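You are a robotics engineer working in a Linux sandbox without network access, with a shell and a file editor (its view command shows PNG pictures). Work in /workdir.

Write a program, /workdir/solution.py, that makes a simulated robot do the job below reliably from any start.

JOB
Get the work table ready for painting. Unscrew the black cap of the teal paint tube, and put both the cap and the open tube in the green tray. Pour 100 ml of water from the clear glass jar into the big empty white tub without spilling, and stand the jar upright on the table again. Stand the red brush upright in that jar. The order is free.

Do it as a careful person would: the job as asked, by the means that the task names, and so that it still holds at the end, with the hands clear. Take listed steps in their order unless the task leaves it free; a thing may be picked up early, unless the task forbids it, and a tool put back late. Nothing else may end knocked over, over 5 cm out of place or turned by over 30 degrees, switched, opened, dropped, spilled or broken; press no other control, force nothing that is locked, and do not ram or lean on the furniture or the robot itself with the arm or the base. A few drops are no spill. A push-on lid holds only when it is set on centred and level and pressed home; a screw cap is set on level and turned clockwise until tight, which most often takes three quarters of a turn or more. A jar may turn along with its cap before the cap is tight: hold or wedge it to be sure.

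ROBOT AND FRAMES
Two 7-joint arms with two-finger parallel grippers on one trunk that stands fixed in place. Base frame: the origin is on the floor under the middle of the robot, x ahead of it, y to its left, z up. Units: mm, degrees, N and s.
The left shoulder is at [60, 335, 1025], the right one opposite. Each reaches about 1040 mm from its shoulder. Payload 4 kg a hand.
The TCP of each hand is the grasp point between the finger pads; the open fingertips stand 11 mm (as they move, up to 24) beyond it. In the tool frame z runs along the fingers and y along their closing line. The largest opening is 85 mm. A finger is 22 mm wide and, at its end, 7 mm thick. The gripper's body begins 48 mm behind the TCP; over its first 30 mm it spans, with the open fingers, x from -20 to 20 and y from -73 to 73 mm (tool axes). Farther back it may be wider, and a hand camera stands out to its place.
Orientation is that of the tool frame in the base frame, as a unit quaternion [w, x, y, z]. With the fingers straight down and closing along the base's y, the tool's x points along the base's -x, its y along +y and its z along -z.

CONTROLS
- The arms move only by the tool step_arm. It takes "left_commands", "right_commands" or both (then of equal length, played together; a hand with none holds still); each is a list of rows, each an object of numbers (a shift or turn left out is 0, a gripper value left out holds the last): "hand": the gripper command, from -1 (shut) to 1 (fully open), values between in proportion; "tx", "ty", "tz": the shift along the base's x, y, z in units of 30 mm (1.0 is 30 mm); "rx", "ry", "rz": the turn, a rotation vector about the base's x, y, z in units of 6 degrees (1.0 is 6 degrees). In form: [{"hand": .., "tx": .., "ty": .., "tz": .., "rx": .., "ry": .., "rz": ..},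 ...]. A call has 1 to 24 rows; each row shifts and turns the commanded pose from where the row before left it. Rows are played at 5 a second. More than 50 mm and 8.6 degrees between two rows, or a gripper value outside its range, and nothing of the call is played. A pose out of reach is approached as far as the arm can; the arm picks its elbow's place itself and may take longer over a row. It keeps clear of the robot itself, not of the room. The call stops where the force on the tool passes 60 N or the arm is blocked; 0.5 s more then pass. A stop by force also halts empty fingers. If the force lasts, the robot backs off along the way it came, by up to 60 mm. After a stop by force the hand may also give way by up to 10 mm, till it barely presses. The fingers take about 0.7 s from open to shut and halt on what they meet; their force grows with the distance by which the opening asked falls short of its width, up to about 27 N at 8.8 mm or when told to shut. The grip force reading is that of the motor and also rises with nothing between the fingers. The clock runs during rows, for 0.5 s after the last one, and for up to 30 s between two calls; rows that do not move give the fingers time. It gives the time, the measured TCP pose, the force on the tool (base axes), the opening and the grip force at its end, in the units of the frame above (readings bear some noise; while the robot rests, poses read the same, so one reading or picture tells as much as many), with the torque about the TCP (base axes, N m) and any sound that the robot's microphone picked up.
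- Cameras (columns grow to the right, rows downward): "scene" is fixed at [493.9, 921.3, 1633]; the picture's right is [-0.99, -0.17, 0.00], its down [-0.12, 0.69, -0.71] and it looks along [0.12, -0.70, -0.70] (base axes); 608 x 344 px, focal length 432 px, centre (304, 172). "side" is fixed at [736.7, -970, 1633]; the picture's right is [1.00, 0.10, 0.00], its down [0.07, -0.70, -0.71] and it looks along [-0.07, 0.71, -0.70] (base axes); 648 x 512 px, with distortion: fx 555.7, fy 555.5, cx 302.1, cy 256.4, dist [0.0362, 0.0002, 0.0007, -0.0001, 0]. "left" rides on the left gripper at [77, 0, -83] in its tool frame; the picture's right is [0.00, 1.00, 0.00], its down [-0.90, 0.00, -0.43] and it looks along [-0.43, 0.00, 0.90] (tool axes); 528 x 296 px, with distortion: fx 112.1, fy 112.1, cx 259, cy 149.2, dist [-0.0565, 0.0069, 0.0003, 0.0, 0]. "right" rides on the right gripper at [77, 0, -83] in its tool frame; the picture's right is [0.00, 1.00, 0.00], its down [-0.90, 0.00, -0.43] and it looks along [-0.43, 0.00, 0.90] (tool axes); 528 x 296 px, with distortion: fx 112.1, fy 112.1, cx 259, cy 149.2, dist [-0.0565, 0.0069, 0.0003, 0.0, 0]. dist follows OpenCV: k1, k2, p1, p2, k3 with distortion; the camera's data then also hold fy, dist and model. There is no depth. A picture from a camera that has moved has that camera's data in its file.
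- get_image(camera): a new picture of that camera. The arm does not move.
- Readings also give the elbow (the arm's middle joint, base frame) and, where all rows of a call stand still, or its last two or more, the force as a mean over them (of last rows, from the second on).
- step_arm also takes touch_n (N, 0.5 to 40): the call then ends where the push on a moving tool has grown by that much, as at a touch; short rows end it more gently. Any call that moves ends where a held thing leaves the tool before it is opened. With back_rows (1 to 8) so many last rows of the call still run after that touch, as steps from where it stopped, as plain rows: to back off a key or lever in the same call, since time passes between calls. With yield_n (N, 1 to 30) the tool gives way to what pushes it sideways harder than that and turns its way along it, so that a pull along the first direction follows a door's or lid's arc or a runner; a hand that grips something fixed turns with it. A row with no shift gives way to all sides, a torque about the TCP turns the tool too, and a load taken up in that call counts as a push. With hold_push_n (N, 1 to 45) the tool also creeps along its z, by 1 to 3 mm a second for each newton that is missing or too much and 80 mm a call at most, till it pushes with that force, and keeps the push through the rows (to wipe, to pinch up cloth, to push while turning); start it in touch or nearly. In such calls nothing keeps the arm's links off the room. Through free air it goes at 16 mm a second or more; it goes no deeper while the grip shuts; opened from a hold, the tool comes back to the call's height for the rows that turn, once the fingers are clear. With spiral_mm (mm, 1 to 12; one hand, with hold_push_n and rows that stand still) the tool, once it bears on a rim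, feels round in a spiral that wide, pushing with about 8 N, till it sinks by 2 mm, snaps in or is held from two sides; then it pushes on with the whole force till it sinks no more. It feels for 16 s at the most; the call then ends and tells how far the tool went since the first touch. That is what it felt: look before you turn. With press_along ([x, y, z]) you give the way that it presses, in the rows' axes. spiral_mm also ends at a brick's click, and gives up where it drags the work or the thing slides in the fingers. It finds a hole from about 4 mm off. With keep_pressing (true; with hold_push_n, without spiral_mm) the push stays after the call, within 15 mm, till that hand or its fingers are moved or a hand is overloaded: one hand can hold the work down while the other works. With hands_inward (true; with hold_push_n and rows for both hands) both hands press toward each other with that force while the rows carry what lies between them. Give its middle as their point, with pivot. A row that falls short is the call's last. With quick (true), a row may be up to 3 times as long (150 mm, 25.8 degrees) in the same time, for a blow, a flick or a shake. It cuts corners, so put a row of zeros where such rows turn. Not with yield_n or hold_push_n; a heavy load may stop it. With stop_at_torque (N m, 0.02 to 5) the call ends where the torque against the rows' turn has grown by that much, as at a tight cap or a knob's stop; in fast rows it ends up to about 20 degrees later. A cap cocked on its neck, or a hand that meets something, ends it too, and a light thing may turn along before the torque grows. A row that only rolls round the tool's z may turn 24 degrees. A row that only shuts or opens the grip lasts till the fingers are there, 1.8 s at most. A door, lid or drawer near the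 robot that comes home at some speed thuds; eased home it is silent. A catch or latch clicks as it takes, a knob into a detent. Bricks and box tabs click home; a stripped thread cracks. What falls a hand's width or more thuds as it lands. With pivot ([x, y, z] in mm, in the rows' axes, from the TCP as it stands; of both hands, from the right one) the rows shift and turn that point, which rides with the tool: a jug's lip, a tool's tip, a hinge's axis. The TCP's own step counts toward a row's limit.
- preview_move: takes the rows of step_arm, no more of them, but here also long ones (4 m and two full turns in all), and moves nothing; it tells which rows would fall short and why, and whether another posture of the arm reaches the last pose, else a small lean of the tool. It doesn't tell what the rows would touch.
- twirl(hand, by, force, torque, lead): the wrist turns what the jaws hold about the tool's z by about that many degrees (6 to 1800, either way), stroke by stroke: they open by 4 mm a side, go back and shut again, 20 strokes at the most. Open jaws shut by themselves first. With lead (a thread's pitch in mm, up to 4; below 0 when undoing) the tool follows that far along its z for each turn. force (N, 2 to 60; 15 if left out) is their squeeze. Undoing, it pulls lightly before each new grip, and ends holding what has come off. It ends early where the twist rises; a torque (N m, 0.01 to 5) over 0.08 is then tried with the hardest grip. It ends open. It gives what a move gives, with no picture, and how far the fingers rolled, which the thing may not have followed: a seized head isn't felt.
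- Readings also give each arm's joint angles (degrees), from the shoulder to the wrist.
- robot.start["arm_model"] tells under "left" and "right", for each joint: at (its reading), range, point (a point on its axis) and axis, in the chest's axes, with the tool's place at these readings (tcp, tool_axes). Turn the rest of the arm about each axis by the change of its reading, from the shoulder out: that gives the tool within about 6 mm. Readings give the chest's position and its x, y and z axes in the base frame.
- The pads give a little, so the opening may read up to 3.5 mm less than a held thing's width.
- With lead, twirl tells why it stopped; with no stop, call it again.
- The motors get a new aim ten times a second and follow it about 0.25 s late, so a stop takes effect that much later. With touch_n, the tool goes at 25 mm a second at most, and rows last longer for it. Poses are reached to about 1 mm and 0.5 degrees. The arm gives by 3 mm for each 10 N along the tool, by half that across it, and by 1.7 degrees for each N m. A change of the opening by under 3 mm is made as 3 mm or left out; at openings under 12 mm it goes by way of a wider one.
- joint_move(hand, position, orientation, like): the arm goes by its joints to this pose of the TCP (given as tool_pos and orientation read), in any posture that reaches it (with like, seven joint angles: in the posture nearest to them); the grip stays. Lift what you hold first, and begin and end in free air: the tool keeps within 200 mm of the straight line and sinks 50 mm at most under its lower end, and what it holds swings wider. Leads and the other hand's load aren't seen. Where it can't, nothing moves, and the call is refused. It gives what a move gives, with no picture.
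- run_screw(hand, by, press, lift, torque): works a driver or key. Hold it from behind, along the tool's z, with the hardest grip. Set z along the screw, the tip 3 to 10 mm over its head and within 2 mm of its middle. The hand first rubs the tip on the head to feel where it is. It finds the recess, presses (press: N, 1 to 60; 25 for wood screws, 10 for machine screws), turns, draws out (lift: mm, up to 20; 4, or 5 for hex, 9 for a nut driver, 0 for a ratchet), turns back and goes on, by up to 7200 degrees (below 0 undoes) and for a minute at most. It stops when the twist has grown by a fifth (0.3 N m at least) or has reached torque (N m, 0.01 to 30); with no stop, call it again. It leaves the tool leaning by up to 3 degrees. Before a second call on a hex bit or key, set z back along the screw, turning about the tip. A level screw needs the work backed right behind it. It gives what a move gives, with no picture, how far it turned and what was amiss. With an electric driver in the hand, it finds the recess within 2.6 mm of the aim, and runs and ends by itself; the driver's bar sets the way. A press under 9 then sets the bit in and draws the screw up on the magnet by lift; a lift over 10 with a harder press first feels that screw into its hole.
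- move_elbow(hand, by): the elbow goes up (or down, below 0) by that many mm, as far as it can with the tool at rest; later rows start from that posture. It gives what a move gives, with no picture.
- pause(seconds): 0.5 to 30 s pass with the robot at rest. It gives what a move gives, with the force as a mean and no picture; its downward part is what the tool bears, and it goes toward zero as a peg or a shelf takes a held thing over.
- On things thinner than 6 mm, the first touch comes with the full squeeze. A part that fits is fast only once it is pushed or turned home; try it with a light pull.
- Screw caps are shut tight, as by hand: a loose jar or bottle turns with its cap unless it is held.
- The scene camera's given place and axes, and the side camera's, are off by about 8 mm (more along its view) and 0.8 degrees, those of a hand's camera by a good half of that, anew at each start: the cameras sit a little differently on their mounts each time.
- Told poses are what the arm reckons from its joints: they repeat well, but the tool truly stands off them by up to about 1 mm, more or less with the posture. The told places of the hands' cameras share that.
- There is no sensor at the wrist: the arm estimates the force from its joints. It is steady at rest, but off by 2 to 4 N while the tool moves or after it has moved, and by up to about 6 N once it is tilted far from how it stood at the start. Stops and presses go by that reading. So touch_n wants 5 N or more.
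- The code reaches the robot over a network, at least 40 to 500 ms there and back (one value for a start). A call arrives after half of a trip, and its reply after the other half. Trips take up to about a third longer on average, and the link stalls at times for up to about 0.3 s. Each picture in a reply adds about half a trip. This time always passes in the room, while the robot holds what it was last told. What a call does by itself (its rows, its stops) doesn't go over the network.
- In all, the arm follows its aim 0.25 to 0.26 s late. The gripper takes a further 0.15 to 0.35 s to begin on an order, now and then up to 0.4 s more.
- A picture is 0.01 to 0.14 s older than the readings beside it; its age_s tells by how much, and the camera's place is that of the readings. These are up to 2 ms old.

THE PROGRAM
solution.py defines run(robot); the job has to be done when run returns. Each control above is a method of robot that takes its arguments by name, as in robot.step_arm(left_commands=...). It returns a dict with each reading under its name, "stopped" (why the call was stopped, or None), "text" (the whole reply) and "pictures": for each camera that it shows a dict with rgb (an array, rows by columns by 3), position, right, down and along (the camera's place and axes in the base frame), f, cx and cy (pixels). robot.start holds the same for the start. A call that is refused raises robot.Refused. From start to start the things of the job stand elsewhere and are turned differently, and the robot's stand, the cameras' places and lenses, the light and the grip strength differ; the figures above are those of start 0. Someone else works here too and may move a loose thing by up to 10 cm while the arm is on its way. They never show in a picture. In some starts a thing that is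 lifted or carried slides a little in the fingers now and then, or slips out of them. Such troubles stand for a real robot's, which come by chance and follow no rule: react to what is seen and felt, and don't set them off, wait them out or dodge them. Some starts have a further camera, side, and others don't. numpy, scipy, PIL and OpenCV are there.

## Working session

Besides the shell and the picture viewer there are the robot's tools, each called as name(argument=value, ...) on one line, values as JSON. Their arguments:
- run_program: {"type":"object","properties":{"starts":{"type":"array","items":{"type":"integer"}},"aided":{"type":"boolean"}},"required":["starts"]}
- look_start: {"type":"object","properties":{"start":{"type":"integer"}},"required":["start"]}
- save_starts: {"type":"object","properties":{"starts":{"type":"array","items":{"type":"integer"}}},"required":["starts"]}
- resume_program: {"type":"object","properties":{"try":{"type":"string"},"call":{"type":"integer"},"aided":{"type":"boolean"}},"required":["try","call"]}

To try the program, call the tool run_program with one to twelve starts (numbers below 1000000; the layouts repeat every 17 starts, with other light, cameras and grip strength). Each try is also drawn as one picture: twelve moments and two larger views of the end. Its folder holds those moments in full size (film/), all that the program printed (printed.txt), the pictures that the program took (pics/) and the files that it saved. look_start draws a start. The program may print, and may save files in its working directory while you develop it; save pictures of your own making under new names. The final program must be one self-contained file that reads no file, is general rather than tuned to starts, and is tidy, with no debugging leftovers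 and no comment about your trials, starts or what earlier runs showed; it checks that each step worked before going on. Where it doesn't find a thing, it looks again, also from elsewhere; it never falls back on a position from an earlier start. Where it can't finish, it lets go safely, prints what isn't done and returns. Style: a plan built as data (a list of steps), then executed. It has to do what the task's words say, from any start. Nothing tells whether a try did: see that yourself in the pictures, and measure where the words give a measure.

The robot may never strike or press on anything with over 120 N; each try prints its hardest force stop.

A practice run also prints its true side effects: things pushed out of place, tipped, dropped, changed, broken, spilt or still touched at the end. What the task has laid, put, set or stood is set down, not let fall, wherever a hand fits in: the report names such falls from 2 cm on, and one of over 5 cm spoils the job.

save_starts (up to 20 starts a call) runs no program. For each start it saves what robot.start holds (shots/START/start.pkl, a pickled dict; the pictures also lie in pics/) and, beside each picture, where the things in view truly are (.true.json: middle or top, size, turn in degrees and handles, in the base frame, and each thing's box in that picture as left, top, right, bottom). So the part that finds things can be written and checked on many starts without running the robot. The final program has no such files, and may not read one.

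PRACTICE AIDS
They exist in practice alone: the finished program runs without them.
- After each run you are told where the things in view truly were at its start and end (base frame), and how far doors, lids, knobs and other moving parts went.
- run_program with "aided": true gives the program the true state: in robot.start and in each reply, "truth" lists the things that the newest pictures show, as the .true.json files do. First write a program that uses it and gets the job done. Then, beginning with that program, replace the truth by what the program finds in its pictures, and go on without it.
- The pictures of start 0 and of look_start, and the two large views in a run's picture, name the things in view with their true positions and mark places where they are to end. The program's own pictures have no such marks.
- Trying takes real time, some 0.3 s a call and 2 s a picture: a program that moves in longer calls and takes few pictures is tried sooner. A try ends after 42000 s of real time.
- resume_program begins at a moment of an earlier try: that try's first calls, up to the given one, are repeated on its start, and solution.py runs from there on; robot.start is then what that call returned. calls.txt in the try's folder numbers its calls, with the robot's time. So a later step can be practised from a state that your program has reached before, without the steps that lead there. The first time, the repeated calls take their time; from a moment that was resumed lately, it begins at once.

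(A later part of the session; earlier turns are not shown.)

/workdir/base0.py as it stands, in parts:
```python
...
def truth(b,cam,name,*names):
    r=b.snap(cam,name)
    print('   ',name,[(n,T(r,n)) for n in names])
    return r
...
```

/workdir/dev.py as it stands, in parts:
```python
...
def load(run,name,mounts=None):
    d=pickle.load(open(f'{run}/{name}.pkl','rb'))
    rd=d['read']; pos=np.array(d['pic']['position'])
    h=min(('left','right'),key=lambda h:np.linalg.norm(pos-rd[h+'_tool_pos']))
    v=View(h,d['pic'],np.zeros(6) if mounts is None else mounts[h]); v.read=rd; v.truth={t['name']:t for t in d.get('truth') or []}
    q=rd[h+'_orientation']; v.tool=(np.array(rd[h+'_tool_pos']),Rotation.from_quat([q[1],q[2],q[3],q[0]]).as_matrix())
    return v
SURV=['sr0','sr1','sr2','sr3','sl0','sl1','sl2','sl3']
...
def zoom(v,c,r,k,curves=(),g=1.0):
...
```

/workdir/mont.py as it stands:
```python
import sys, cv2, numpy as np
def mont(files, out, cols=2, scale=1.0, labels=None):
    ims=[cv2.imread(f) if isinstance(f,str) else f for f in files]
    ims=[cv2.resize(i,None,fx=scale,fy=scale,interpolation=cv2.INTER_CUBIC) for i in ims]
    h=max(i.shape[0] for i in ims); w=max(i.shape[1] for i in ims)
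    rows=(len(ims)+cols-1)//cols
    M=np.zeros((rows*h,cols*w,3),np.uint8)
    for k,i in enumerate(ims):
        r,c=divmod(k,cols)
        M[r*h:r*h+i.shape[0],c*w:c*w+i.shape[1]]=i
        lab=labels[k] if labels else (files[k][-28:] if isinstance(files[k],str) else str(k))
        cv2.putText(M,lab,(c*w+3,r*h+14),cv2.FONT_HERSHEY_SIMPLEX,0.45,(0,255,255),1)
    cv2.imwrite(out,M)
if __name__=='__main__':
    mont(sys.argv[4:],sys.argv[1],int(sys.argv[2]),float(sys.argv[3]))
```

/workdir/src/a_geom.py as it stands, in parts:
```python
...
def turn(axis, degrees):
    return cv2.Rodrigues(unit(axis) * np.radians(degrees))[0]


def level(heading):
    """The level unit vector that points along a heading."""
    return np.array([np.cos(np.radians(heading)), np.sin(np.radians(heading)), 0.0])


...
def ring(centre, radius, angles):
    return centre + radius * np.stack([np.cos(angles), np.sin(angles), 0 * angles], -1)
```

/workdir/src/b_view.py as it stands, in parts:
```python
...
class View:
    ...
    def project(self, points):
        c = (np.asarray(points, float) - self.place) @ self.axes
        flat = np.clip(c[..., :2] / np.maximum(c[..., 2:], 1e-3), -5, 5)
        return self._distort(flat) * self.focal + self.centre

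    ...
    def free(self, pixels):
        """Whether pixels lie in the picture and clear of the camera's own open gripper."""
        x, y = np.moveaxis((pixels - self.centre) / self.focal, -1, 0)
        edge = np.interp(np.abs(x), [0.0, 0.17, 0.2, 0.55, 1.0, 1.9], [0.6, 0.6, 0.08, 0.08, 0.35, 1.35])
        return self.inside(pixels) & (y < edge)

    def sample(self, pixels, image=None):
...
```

View /workdir/v/a.png

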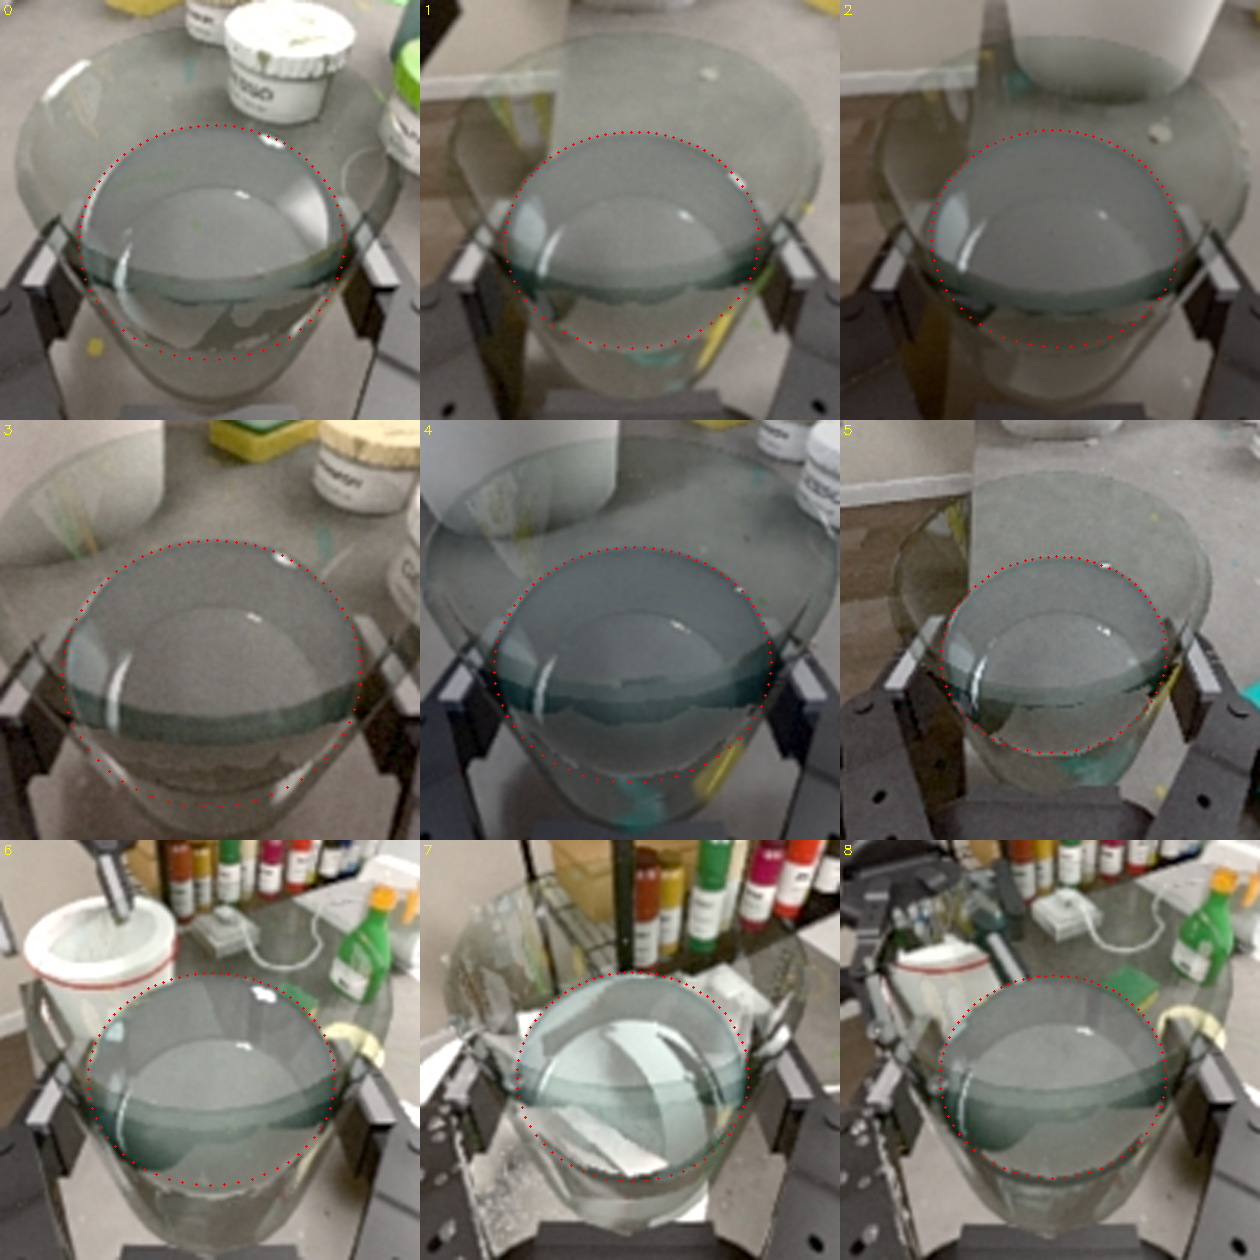

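```bash
cd /workdir
ls shots/0 shots/0/pics; cat > t3.py <<'E'
from dev import *
L={}
for s in range(17):
    t={}
    for f in glob.glob(f'shots/{s}/**/*.true.json',recursive=True):
        d=json.load(open(f)); d=d if isinstance(d,list) else d.get('things',d)
        for x in d: t[x['name']]=x
    L[s]=t
    g=lambda n:np.array(t[n].get('centre',t[n].get('top')))[:2].astype(int) if n in t else None
    print(s,'C',g('work table'),'tube',g('paint tube'),'jar',g('rinsing jar'),'tub',g('mixing tub'),'tray',g('letter tray'),t['letter tray']['yaw'],'brush',g('flat brush'))
pickle.dump(L,open('layouts.pk','wb'))
E
python3 t3.py; python3 -c "
import pickle;s=pickle.load(open('/workdir/shots/0/start.pkl','rb'));print(s['arm_model']['right'])"; cat t1.py
```

```text
shots/0:
pics
start.pkl

shots/0/pics:
000_left.json
000_left.png
000_left.true.json
000_right.json
000_right.png
000_right.true.json
000_scene.json
000_scene.png
000_scene.true.json
000_side.json
000_side.png
000_side.true.json
0 C [850   0] tube [ 637 -127] jar [639  29] tub [586 449] tray [ 830 -310] 90.0 brush [921  70]
1 C [800   0] tube [ 587 -127] jar [586 105] tub [549 371] tray [ 780 -310] 90.0 brush [871  70]
2 C [800   0] tube [ 587 -127] jar [598  27] tub [509 223] tray [ 720 -381] -174.0 brush [871  70]
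3 C [750 -50] tube [ 537 -177] jar [394 -48] tub [438 331] tray [ 602 -429] 170.0 brush [821  20]
4 C [750  50] tube [537 -77] jar [393 131] tub [457 330] tray [ 583 -356] -154.0 brush [821 120]
5 C [800   0] tube [ 587 -127] jar [553  78] tub [520 421] tray [ 716 -448] -169.0 brush [871  70]
6 C [800  50] tube [587 -77] jar [571 166] tub [546 357] tray [ 780 -260] 90.0 brush [871 120]
7 C [750 -50] tube [ 537 -177] jar [408  55] tub [459 375] tray [ 730 -360] 90.0 brush [821  20]
8 C [800   0] tube [ 587 -127] jar [450  69] tub [491 415] tray [ 780 -310] 90.0 brush [871  70]
9 C [800 -50] tube [ 587 -177] jar [461  20] tub [540 248] tray [ 780 -360] 90.0 brush [871  20]
10 C [800   0] tube [ 587 -127] jar [510  12] tub [489 226] tray [ 693 -433] 18.0 brush [871  70]
11 C [750 -50] tube [ 537 -177] jar [534  36] tub [491 379] tray [ 667 -410] 2.0 brush [821  20]
12 C [750   0] tube [ 537 -127] jar [482  45] tub [481 307] tray [ 651 -392] 19.0 brush [821  70]
13 C [800   0] tube [ 587 -127] jar [443 -92] tub [505 253] tray [ 565 -391] 13.0 brush [871  70]
14 C [800  50] tube [587 -77] jar [447 158] tub [502 377] tray [ 734 -356] -90.0 brush [871 120]
15 C [800   0] tube [ 587 -127] jar [491  35] tub [505 364] tray [ 763 -375] -87.0 brush [871  70]
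16 C [800  50] tube [587 -77] jar [552 233] tub [496 474] tray [ 679 -382] -91.0 brush [871 120]
{'at': [0.69, 15.15, -32.78, 73.03, 8.19, 94.07, 148.08], 'range': [[-175.0, 175.0], [-126.0, 126.0], [-175.0, 175.0], [2.0, 145.0], [-175.0, 175.0], [-117.0, 117.0], [-175.0, 175.0]], 'point': [[60.0, -330.0, -128.4], [60.1, -335.4, 0.0], [115.1, -341.1, 203.1], [166.7, -335.1, 407.0], [339.7, -219.7, 422.8], [429.2, -163.6, 430.4], [429.3, -163.5, 262.9]], 'axis': [[0.0, 0.0, 1.0], [-0.0121, 0.9999, 0.0], [-0.2614, -0.0032, -0.9652], [-0.5328, 0.8343, 0.1415], [-0.8461, -0.5282, -0.0714], [-0.5295, 0.8483, -0.0005], [-0.0007, 0.0002, 1.0]], 'slides': [False, False, False, False, False, False, False], 'tcp': [429.4, -163.5, 120.9], 'tool_axes': [[-1.0, -0.0008, -0.0007], [-0.0008, 1.0, -0.0002], [0.0007, -0.0002, -1.0]]}
from kin import *
st=pickle.load(open('shots/0/start.pkl','rb'))
K={h:Kin(st,h) for h in('left','right')}
def path(h,wps,q,pr=True):
    k=K[h]; p,R=k.fk(q)[:2]; out=[]
    for (p1,R1) in wps:
        rv=Rot.from_matrix(R1@R.T).as_rotvec(); worst=0; m6=999
        for a in np.linspace(0,1,15)[1:]:
            q,e,P=k.ik(p+(np.array(p1)-p)*a,Rot.from_rotvec(rv*a).as_matrix()@R,q); worst=max(worst,e); m6=min(m6,abs(q[5]))
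        p,R=np.array(p1,float),R1
        if pr: print(h,np.round(p1),q.round(0),round(worst,1),'min6',round(m6),'elbow',P[3].round(0),'wrist',P[5].round(0))
    return q
if __name__=='__main__':
    q=path('right',[([580,-190,1010],hand_R(140,0)),([520,-250,970],hand_R(85,50)),([500,-180,990],hand_R(40,20)),([540,-170,990],hand_R(-15,25))],K['right'].at)
    q=path('left',[([560,190,1010],hand_R(-140,0)),([520,200,1000],hand_R(-85,50)),([500,180,1000],hand_R(-40,20)),([540,170,1000],hand_R(15,25))],K['left'].at)
    for j,hd in[((394,-48),85),((443,-92),80),((393,131),80),((639,29),50),((552,233),60)]:
        j=np.r_[j,788.]; R=hand_R(hd,72); f=rot([0,0,1],hd)[:,0]; p=j-130*f+[0,0,120]
        like=np.array([10,50,0,110,50,-70,0.]); q,e,P=K['right'].ik(p,R,like,pref=like); print(q.round(0),e)
        path('right',[(j-110*f,R),(j,R),(j+[0,0,200],R),([500,400,1000],hand_R(60,72))],q)
```

```bash
cd /workdir && cat > t3.py <<'E'
from dev import *
m=pickle.load(open('runs/007_start0/mounts.pk','rb'))
ims=[]
for n in('f50_r','f55_r','g_r','h_r'):
    v=load('runs/006_start0',n,m); ims.append(zoom(v,(160,205),(130,90),3,g=0.55))
for n in('g_s','h_s'):
    im=cv2.imread(f'runs/006_start0/{n}.png')[164:344,170:430]; ims.append(cv2.resize(im,None,fx=3,fy=3,interpolation=cv2.INTER_CUBIC))
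mont(ims,'v/a.png',2)
E
python3 t3.py
```

```text
(no output)
```

View /workdir/v/a.png

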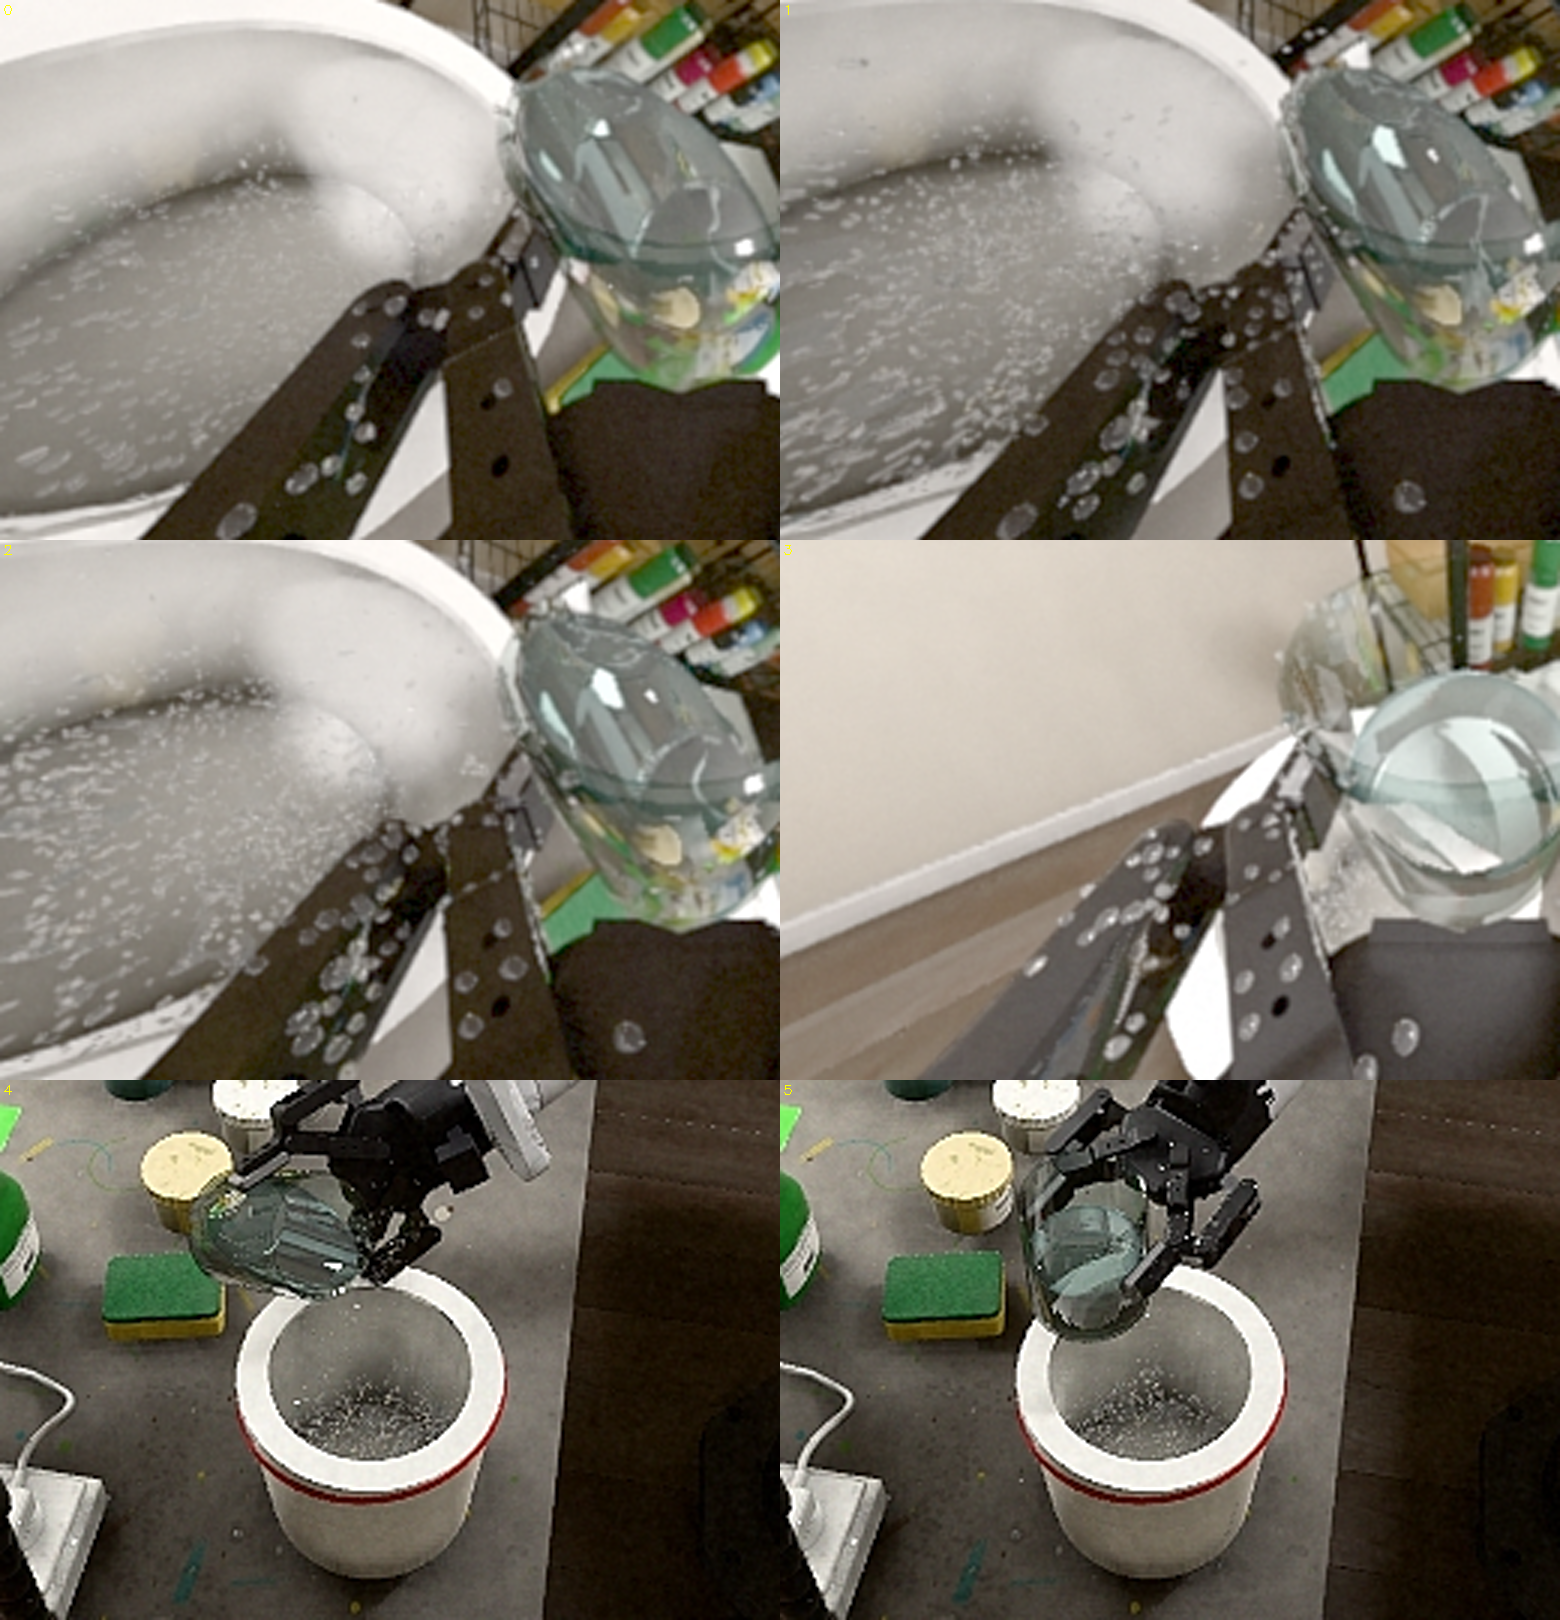

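```bash
cd /workdir
cat > t3.py <<'E'
from dev import *
ims=[]
for run in sorted(glob.glob('runs/007*'))[::2]:
    m=pickle.load(open(run+'/mounts.pk','rb'))
    for n in('brush0','brush1'):
        v=load(run,n,m); ims.append(zoom(v,v.project(v.truth['flat brush']['centre'])+[0,-25],(65,90),3))
    v=load(run,'tube0',m); ims.append(zoom(v,v.project(v.truth['paint tube']['centre'])+[0,-15],(65,90),3))
    v=load(run,'sl3',m); ims.append(zoom(v,v.project(v.truth['mixing tub']['centre'])+[-20,0],(65,90),3))
mont(ims,'v/a.png',4)
E
python3 t3.py
```

```text
(no output)
```

View /workdir/v/a.png

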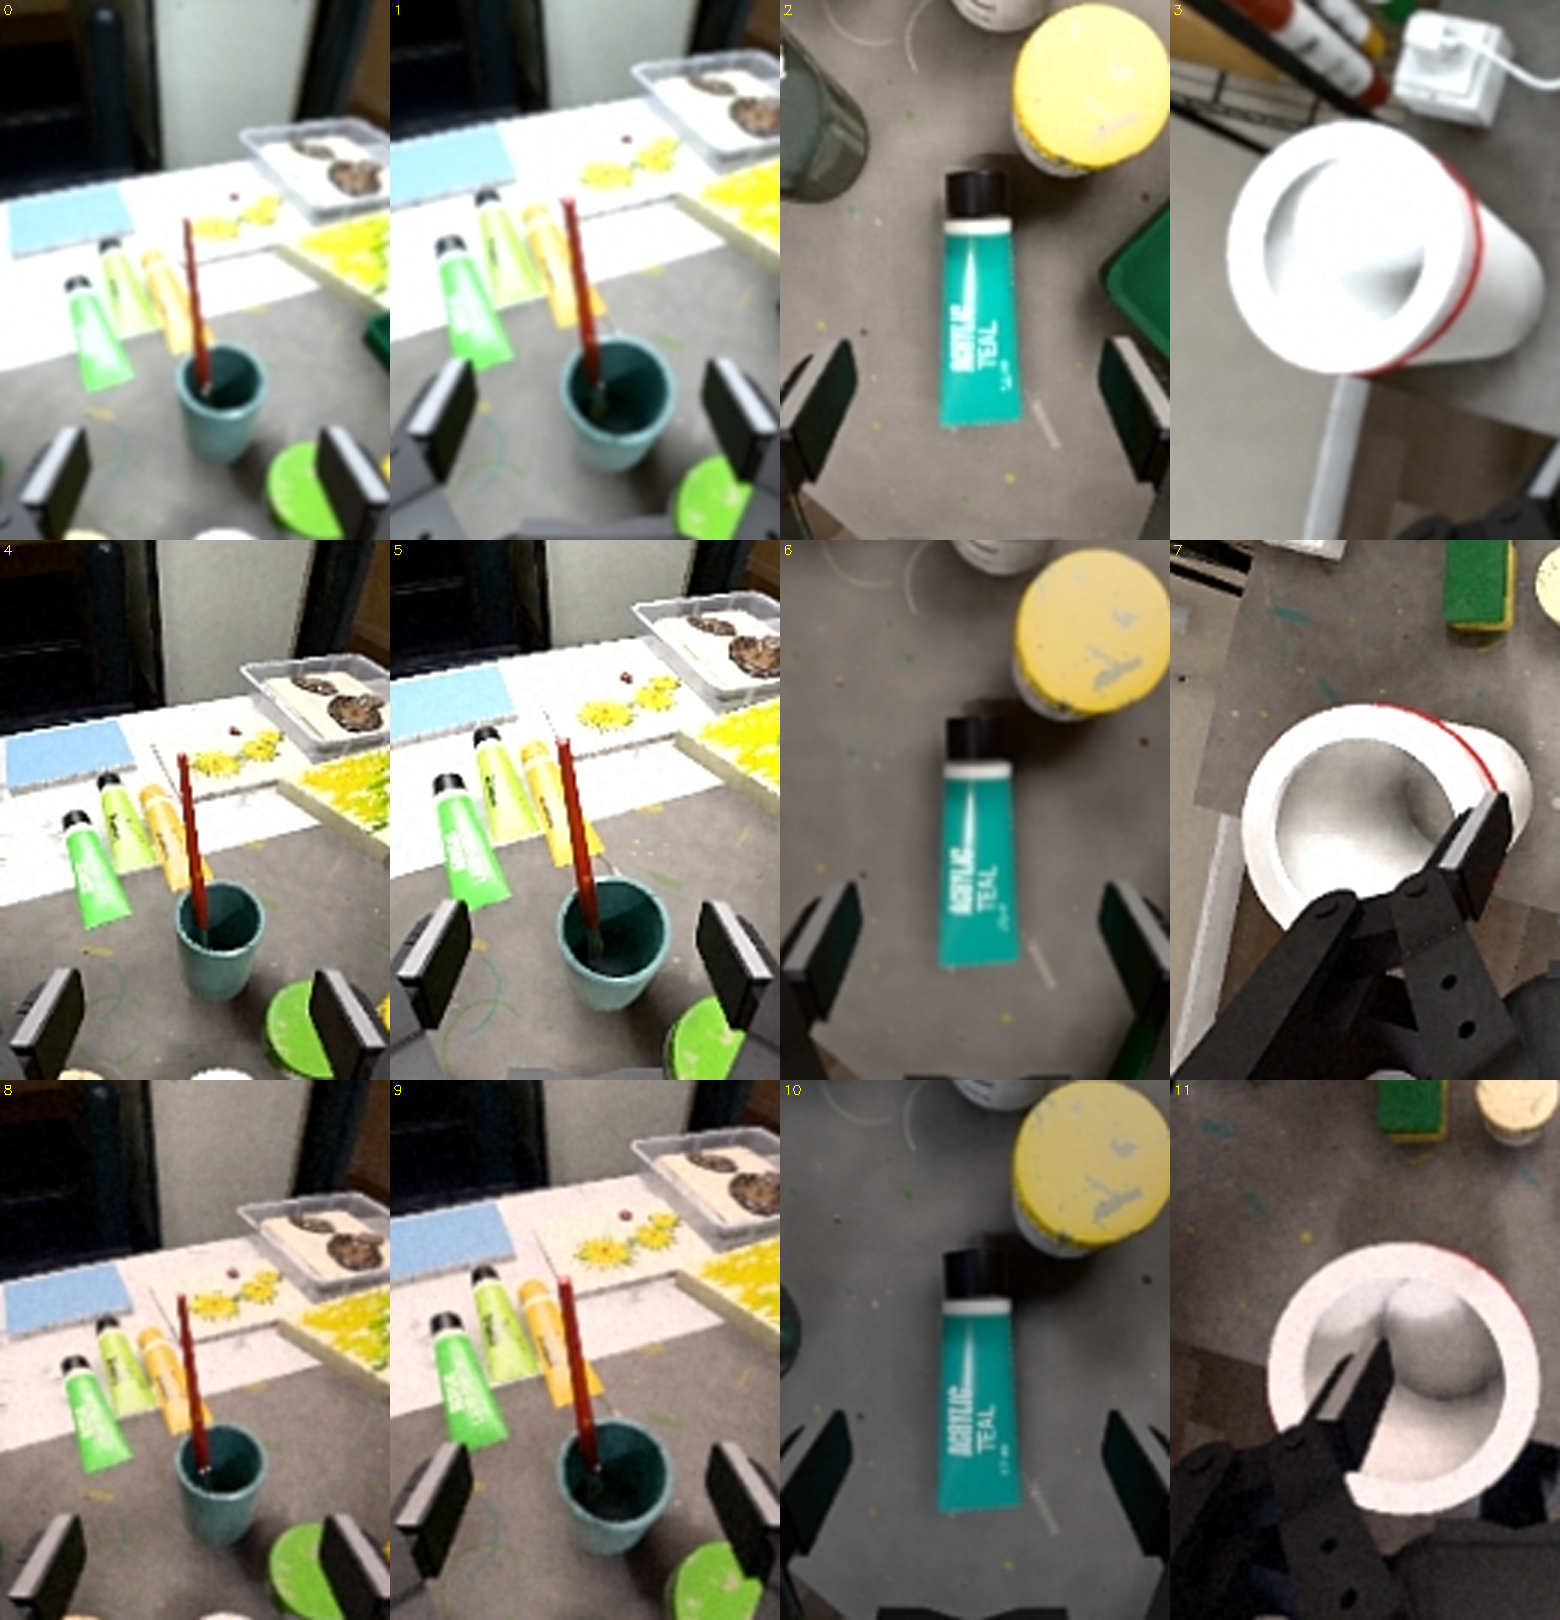

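```bash
cd /workdir && cat > t3.py <<'E'
from dev import *
L=pickle.load(open('layouts.pk','rb'))
S={}
for run in sorted(glob.glob('runs/007*')):
    m=pickle.load(open(run+'/mounts.pk','rb')); t=L[int(run.split('start')[1])%17]; C=np.array(t['work table']['top'])
    rng=np.random.default_rng(0)
    P={'tube':np.array(t['paint tube']['centre'])+[0,0,2]+level(45)*rng.uniform(-68,-45,(60,1))+level(135)*rng.uniform(-16,16,(60,1)),
       'tray':at(t['letter tray']['centre'],770)+rng.uniform(-110,110,(200,3))*[1,1,0],
       'cup':C+[45,60,85]+rng.uniform(-18,18,(60,3)),'lid':C+[-50,12,55]+rng.uniform(-20,20,(60,3))*[1,1,0],
       'sponge':C+[-65,320,30]+rng.uniform(-15,15,(60,3))*[1,1,0],'bottle':C+[80,305,100]+rng.uniform(-10,10,(60,3)),
       'water':at(t['rinsing jar']['centre'],804)+rng.uniform(-20,20,(60,3))*[1,1,0],'table':C+[-280,-230,0]+rng.uniform(-40,40,(60,3))*[1,1,0],
       'cap':np.array(t['paint tube']['centre'])+[0,0,8]+level(45)*77+rng.uniform(-5,5,(60,3))}
    for n in SURV:
        v=load(run,n,m); Lg=np.log(cv2.GaussianBlur(v.rgb,(0,0),0.7)+8)
        for k,p in P.items():
            px=v.project(p); ok=v.free(px)
            if ok.mean()>0.9:
                c=v.sample(px,Lg); S.setdefault(k,[]).append(np.median(np.c_[c[:,1]-c[:,0],c[:,1]-c[:,2],c.mean(1),c[:,1]],0))
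for k,x in S.items():
    x=np.array(x); print(k.ljust(7),len(x),'G-R',np.percentile(x[:,0],[0,10,50,90,100]),'G-B',np.percentile(x[:,1],[0,10,50,90,100]),'G',np.percentile(x[:,3],[0,10,50,90,100]))
E
python3 t3.py
```

```text
tube    41 G-R [0.39 0.73 1.72 2.9  3.08] G-B [-0.01  0.01  0.06  0.08  0.11] G [4.78 4.93 5.18 5.34 5.43]
cup     37 G-R [0.18 0.21 0.26 0.36 0.51] G-B [-0.01 -0.    0.08  0.12  0.15] G [3.97 4.08 4.28 4.62 4.87]
lid     48 G-R [0.11 0.19 0.24 0.3  0.34] G-B [0.29 0.39 0.65 0.89 1.  ] G [5.07 5.23 5.42 5.57 5.57]
sponge  35 G-R [0.25 0.31 0.57 0.83 0.98] G-B [0.22 0.27 0.44 0.62 0.65] G [4.31 4.39 4.65 4.92 5.09]
water   31 G-R [-0.04 -0.01  0.02  0.08  0.09] G-B [-0.03 -0.01  0.05  0.09  0.1 ] G [4.21 4.28 4.59 4.82 4.92]
table   29 G-R [-0.13 -0.12 -0.06 -0.01  0.  ] G-B [-0.    0.01  0.06  0.09  0.12] G [4.39 4.56 4.8  4.98 5.07]
cap     47 G-R [-0.17 -0.1  -0.05  0.01  0.06] G-B [-0.09 -0.06  0.    0.04  0.07] G [3.65 3.88 4.46 4.83 5.09]
bottle  29 G-R [0.81 0.84 0.97 1.19 1.21] G-B [0.74 0.78 0.93 1.13 1.15] G [4.67 4.69 4.81 5.05 5.12]
tray    22 G-R [0.73 0.88 1.5  1.64 1.71] G-B [0.3  0.33 0.36 0.41 0.43] G [4.25 4.26 4.48 4.67 4.72]
```

```bash
cd /workdir && cat > t3.py <<'E'
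from dev import *
ims=[]
for run in sorted(glob.glob('runs/007*'))[::2]:
    m=pickle.load(open(run+'/mounts.pk','rb'))
    v=load(run,'tube0',m); c=np.array(v.truth['paint tube']['centre']); d=turn(level(-45),5)@level(45); side=level(135); up=np.cross(d,side)
    g=np.stack(np.meshgrid(np.arange(-90,100,.25),np.arange(-40,40,.25)),-1)
    for h in(0,18.5):
        P=c+g[...,:1]*d+g[...,1:]*side+h*up
        im=np.clip(v.sample(v.project(P))[...,::-1]*1.3,0,255).astype(np.uint8).copy()
        for s in range(-80,100,10): cv2.line(im,((s+90)*4,0),((s+90)*4,30 if s else 60),(0,0,255),1); cv2.putText(im,str(s),((s+90)*4-8,42),0,0.35,(0,0,255))
        for y in(-27.5,-19,19,27.5): cv2.line(im,(0,int((y+40)*4)),(760,int((y+40)*4)),(0,255,255),1)
        ims.append(im)
for run in sorted(glob.glob('runs/007*'))[2::2]:
    m=pickle.load(open(run+'/mounts.pk','rb'))
    v=load(run,'sl0',m); c=np.array(v.truth['mixing tub']['centre']); A=np.linspace(0,6.283,60)
    ims.append(zoom(v,v.project(at(c,898)),(95,60),4,[v.project(ring(at(c,898),85,A)),v.project(ring(at(c,898),62,A)),v.project(ring(at(c,878),88,A))]))
mont(ims,'v/a.png',2)
E
python3 t3.py
```

```text
(no output)
```

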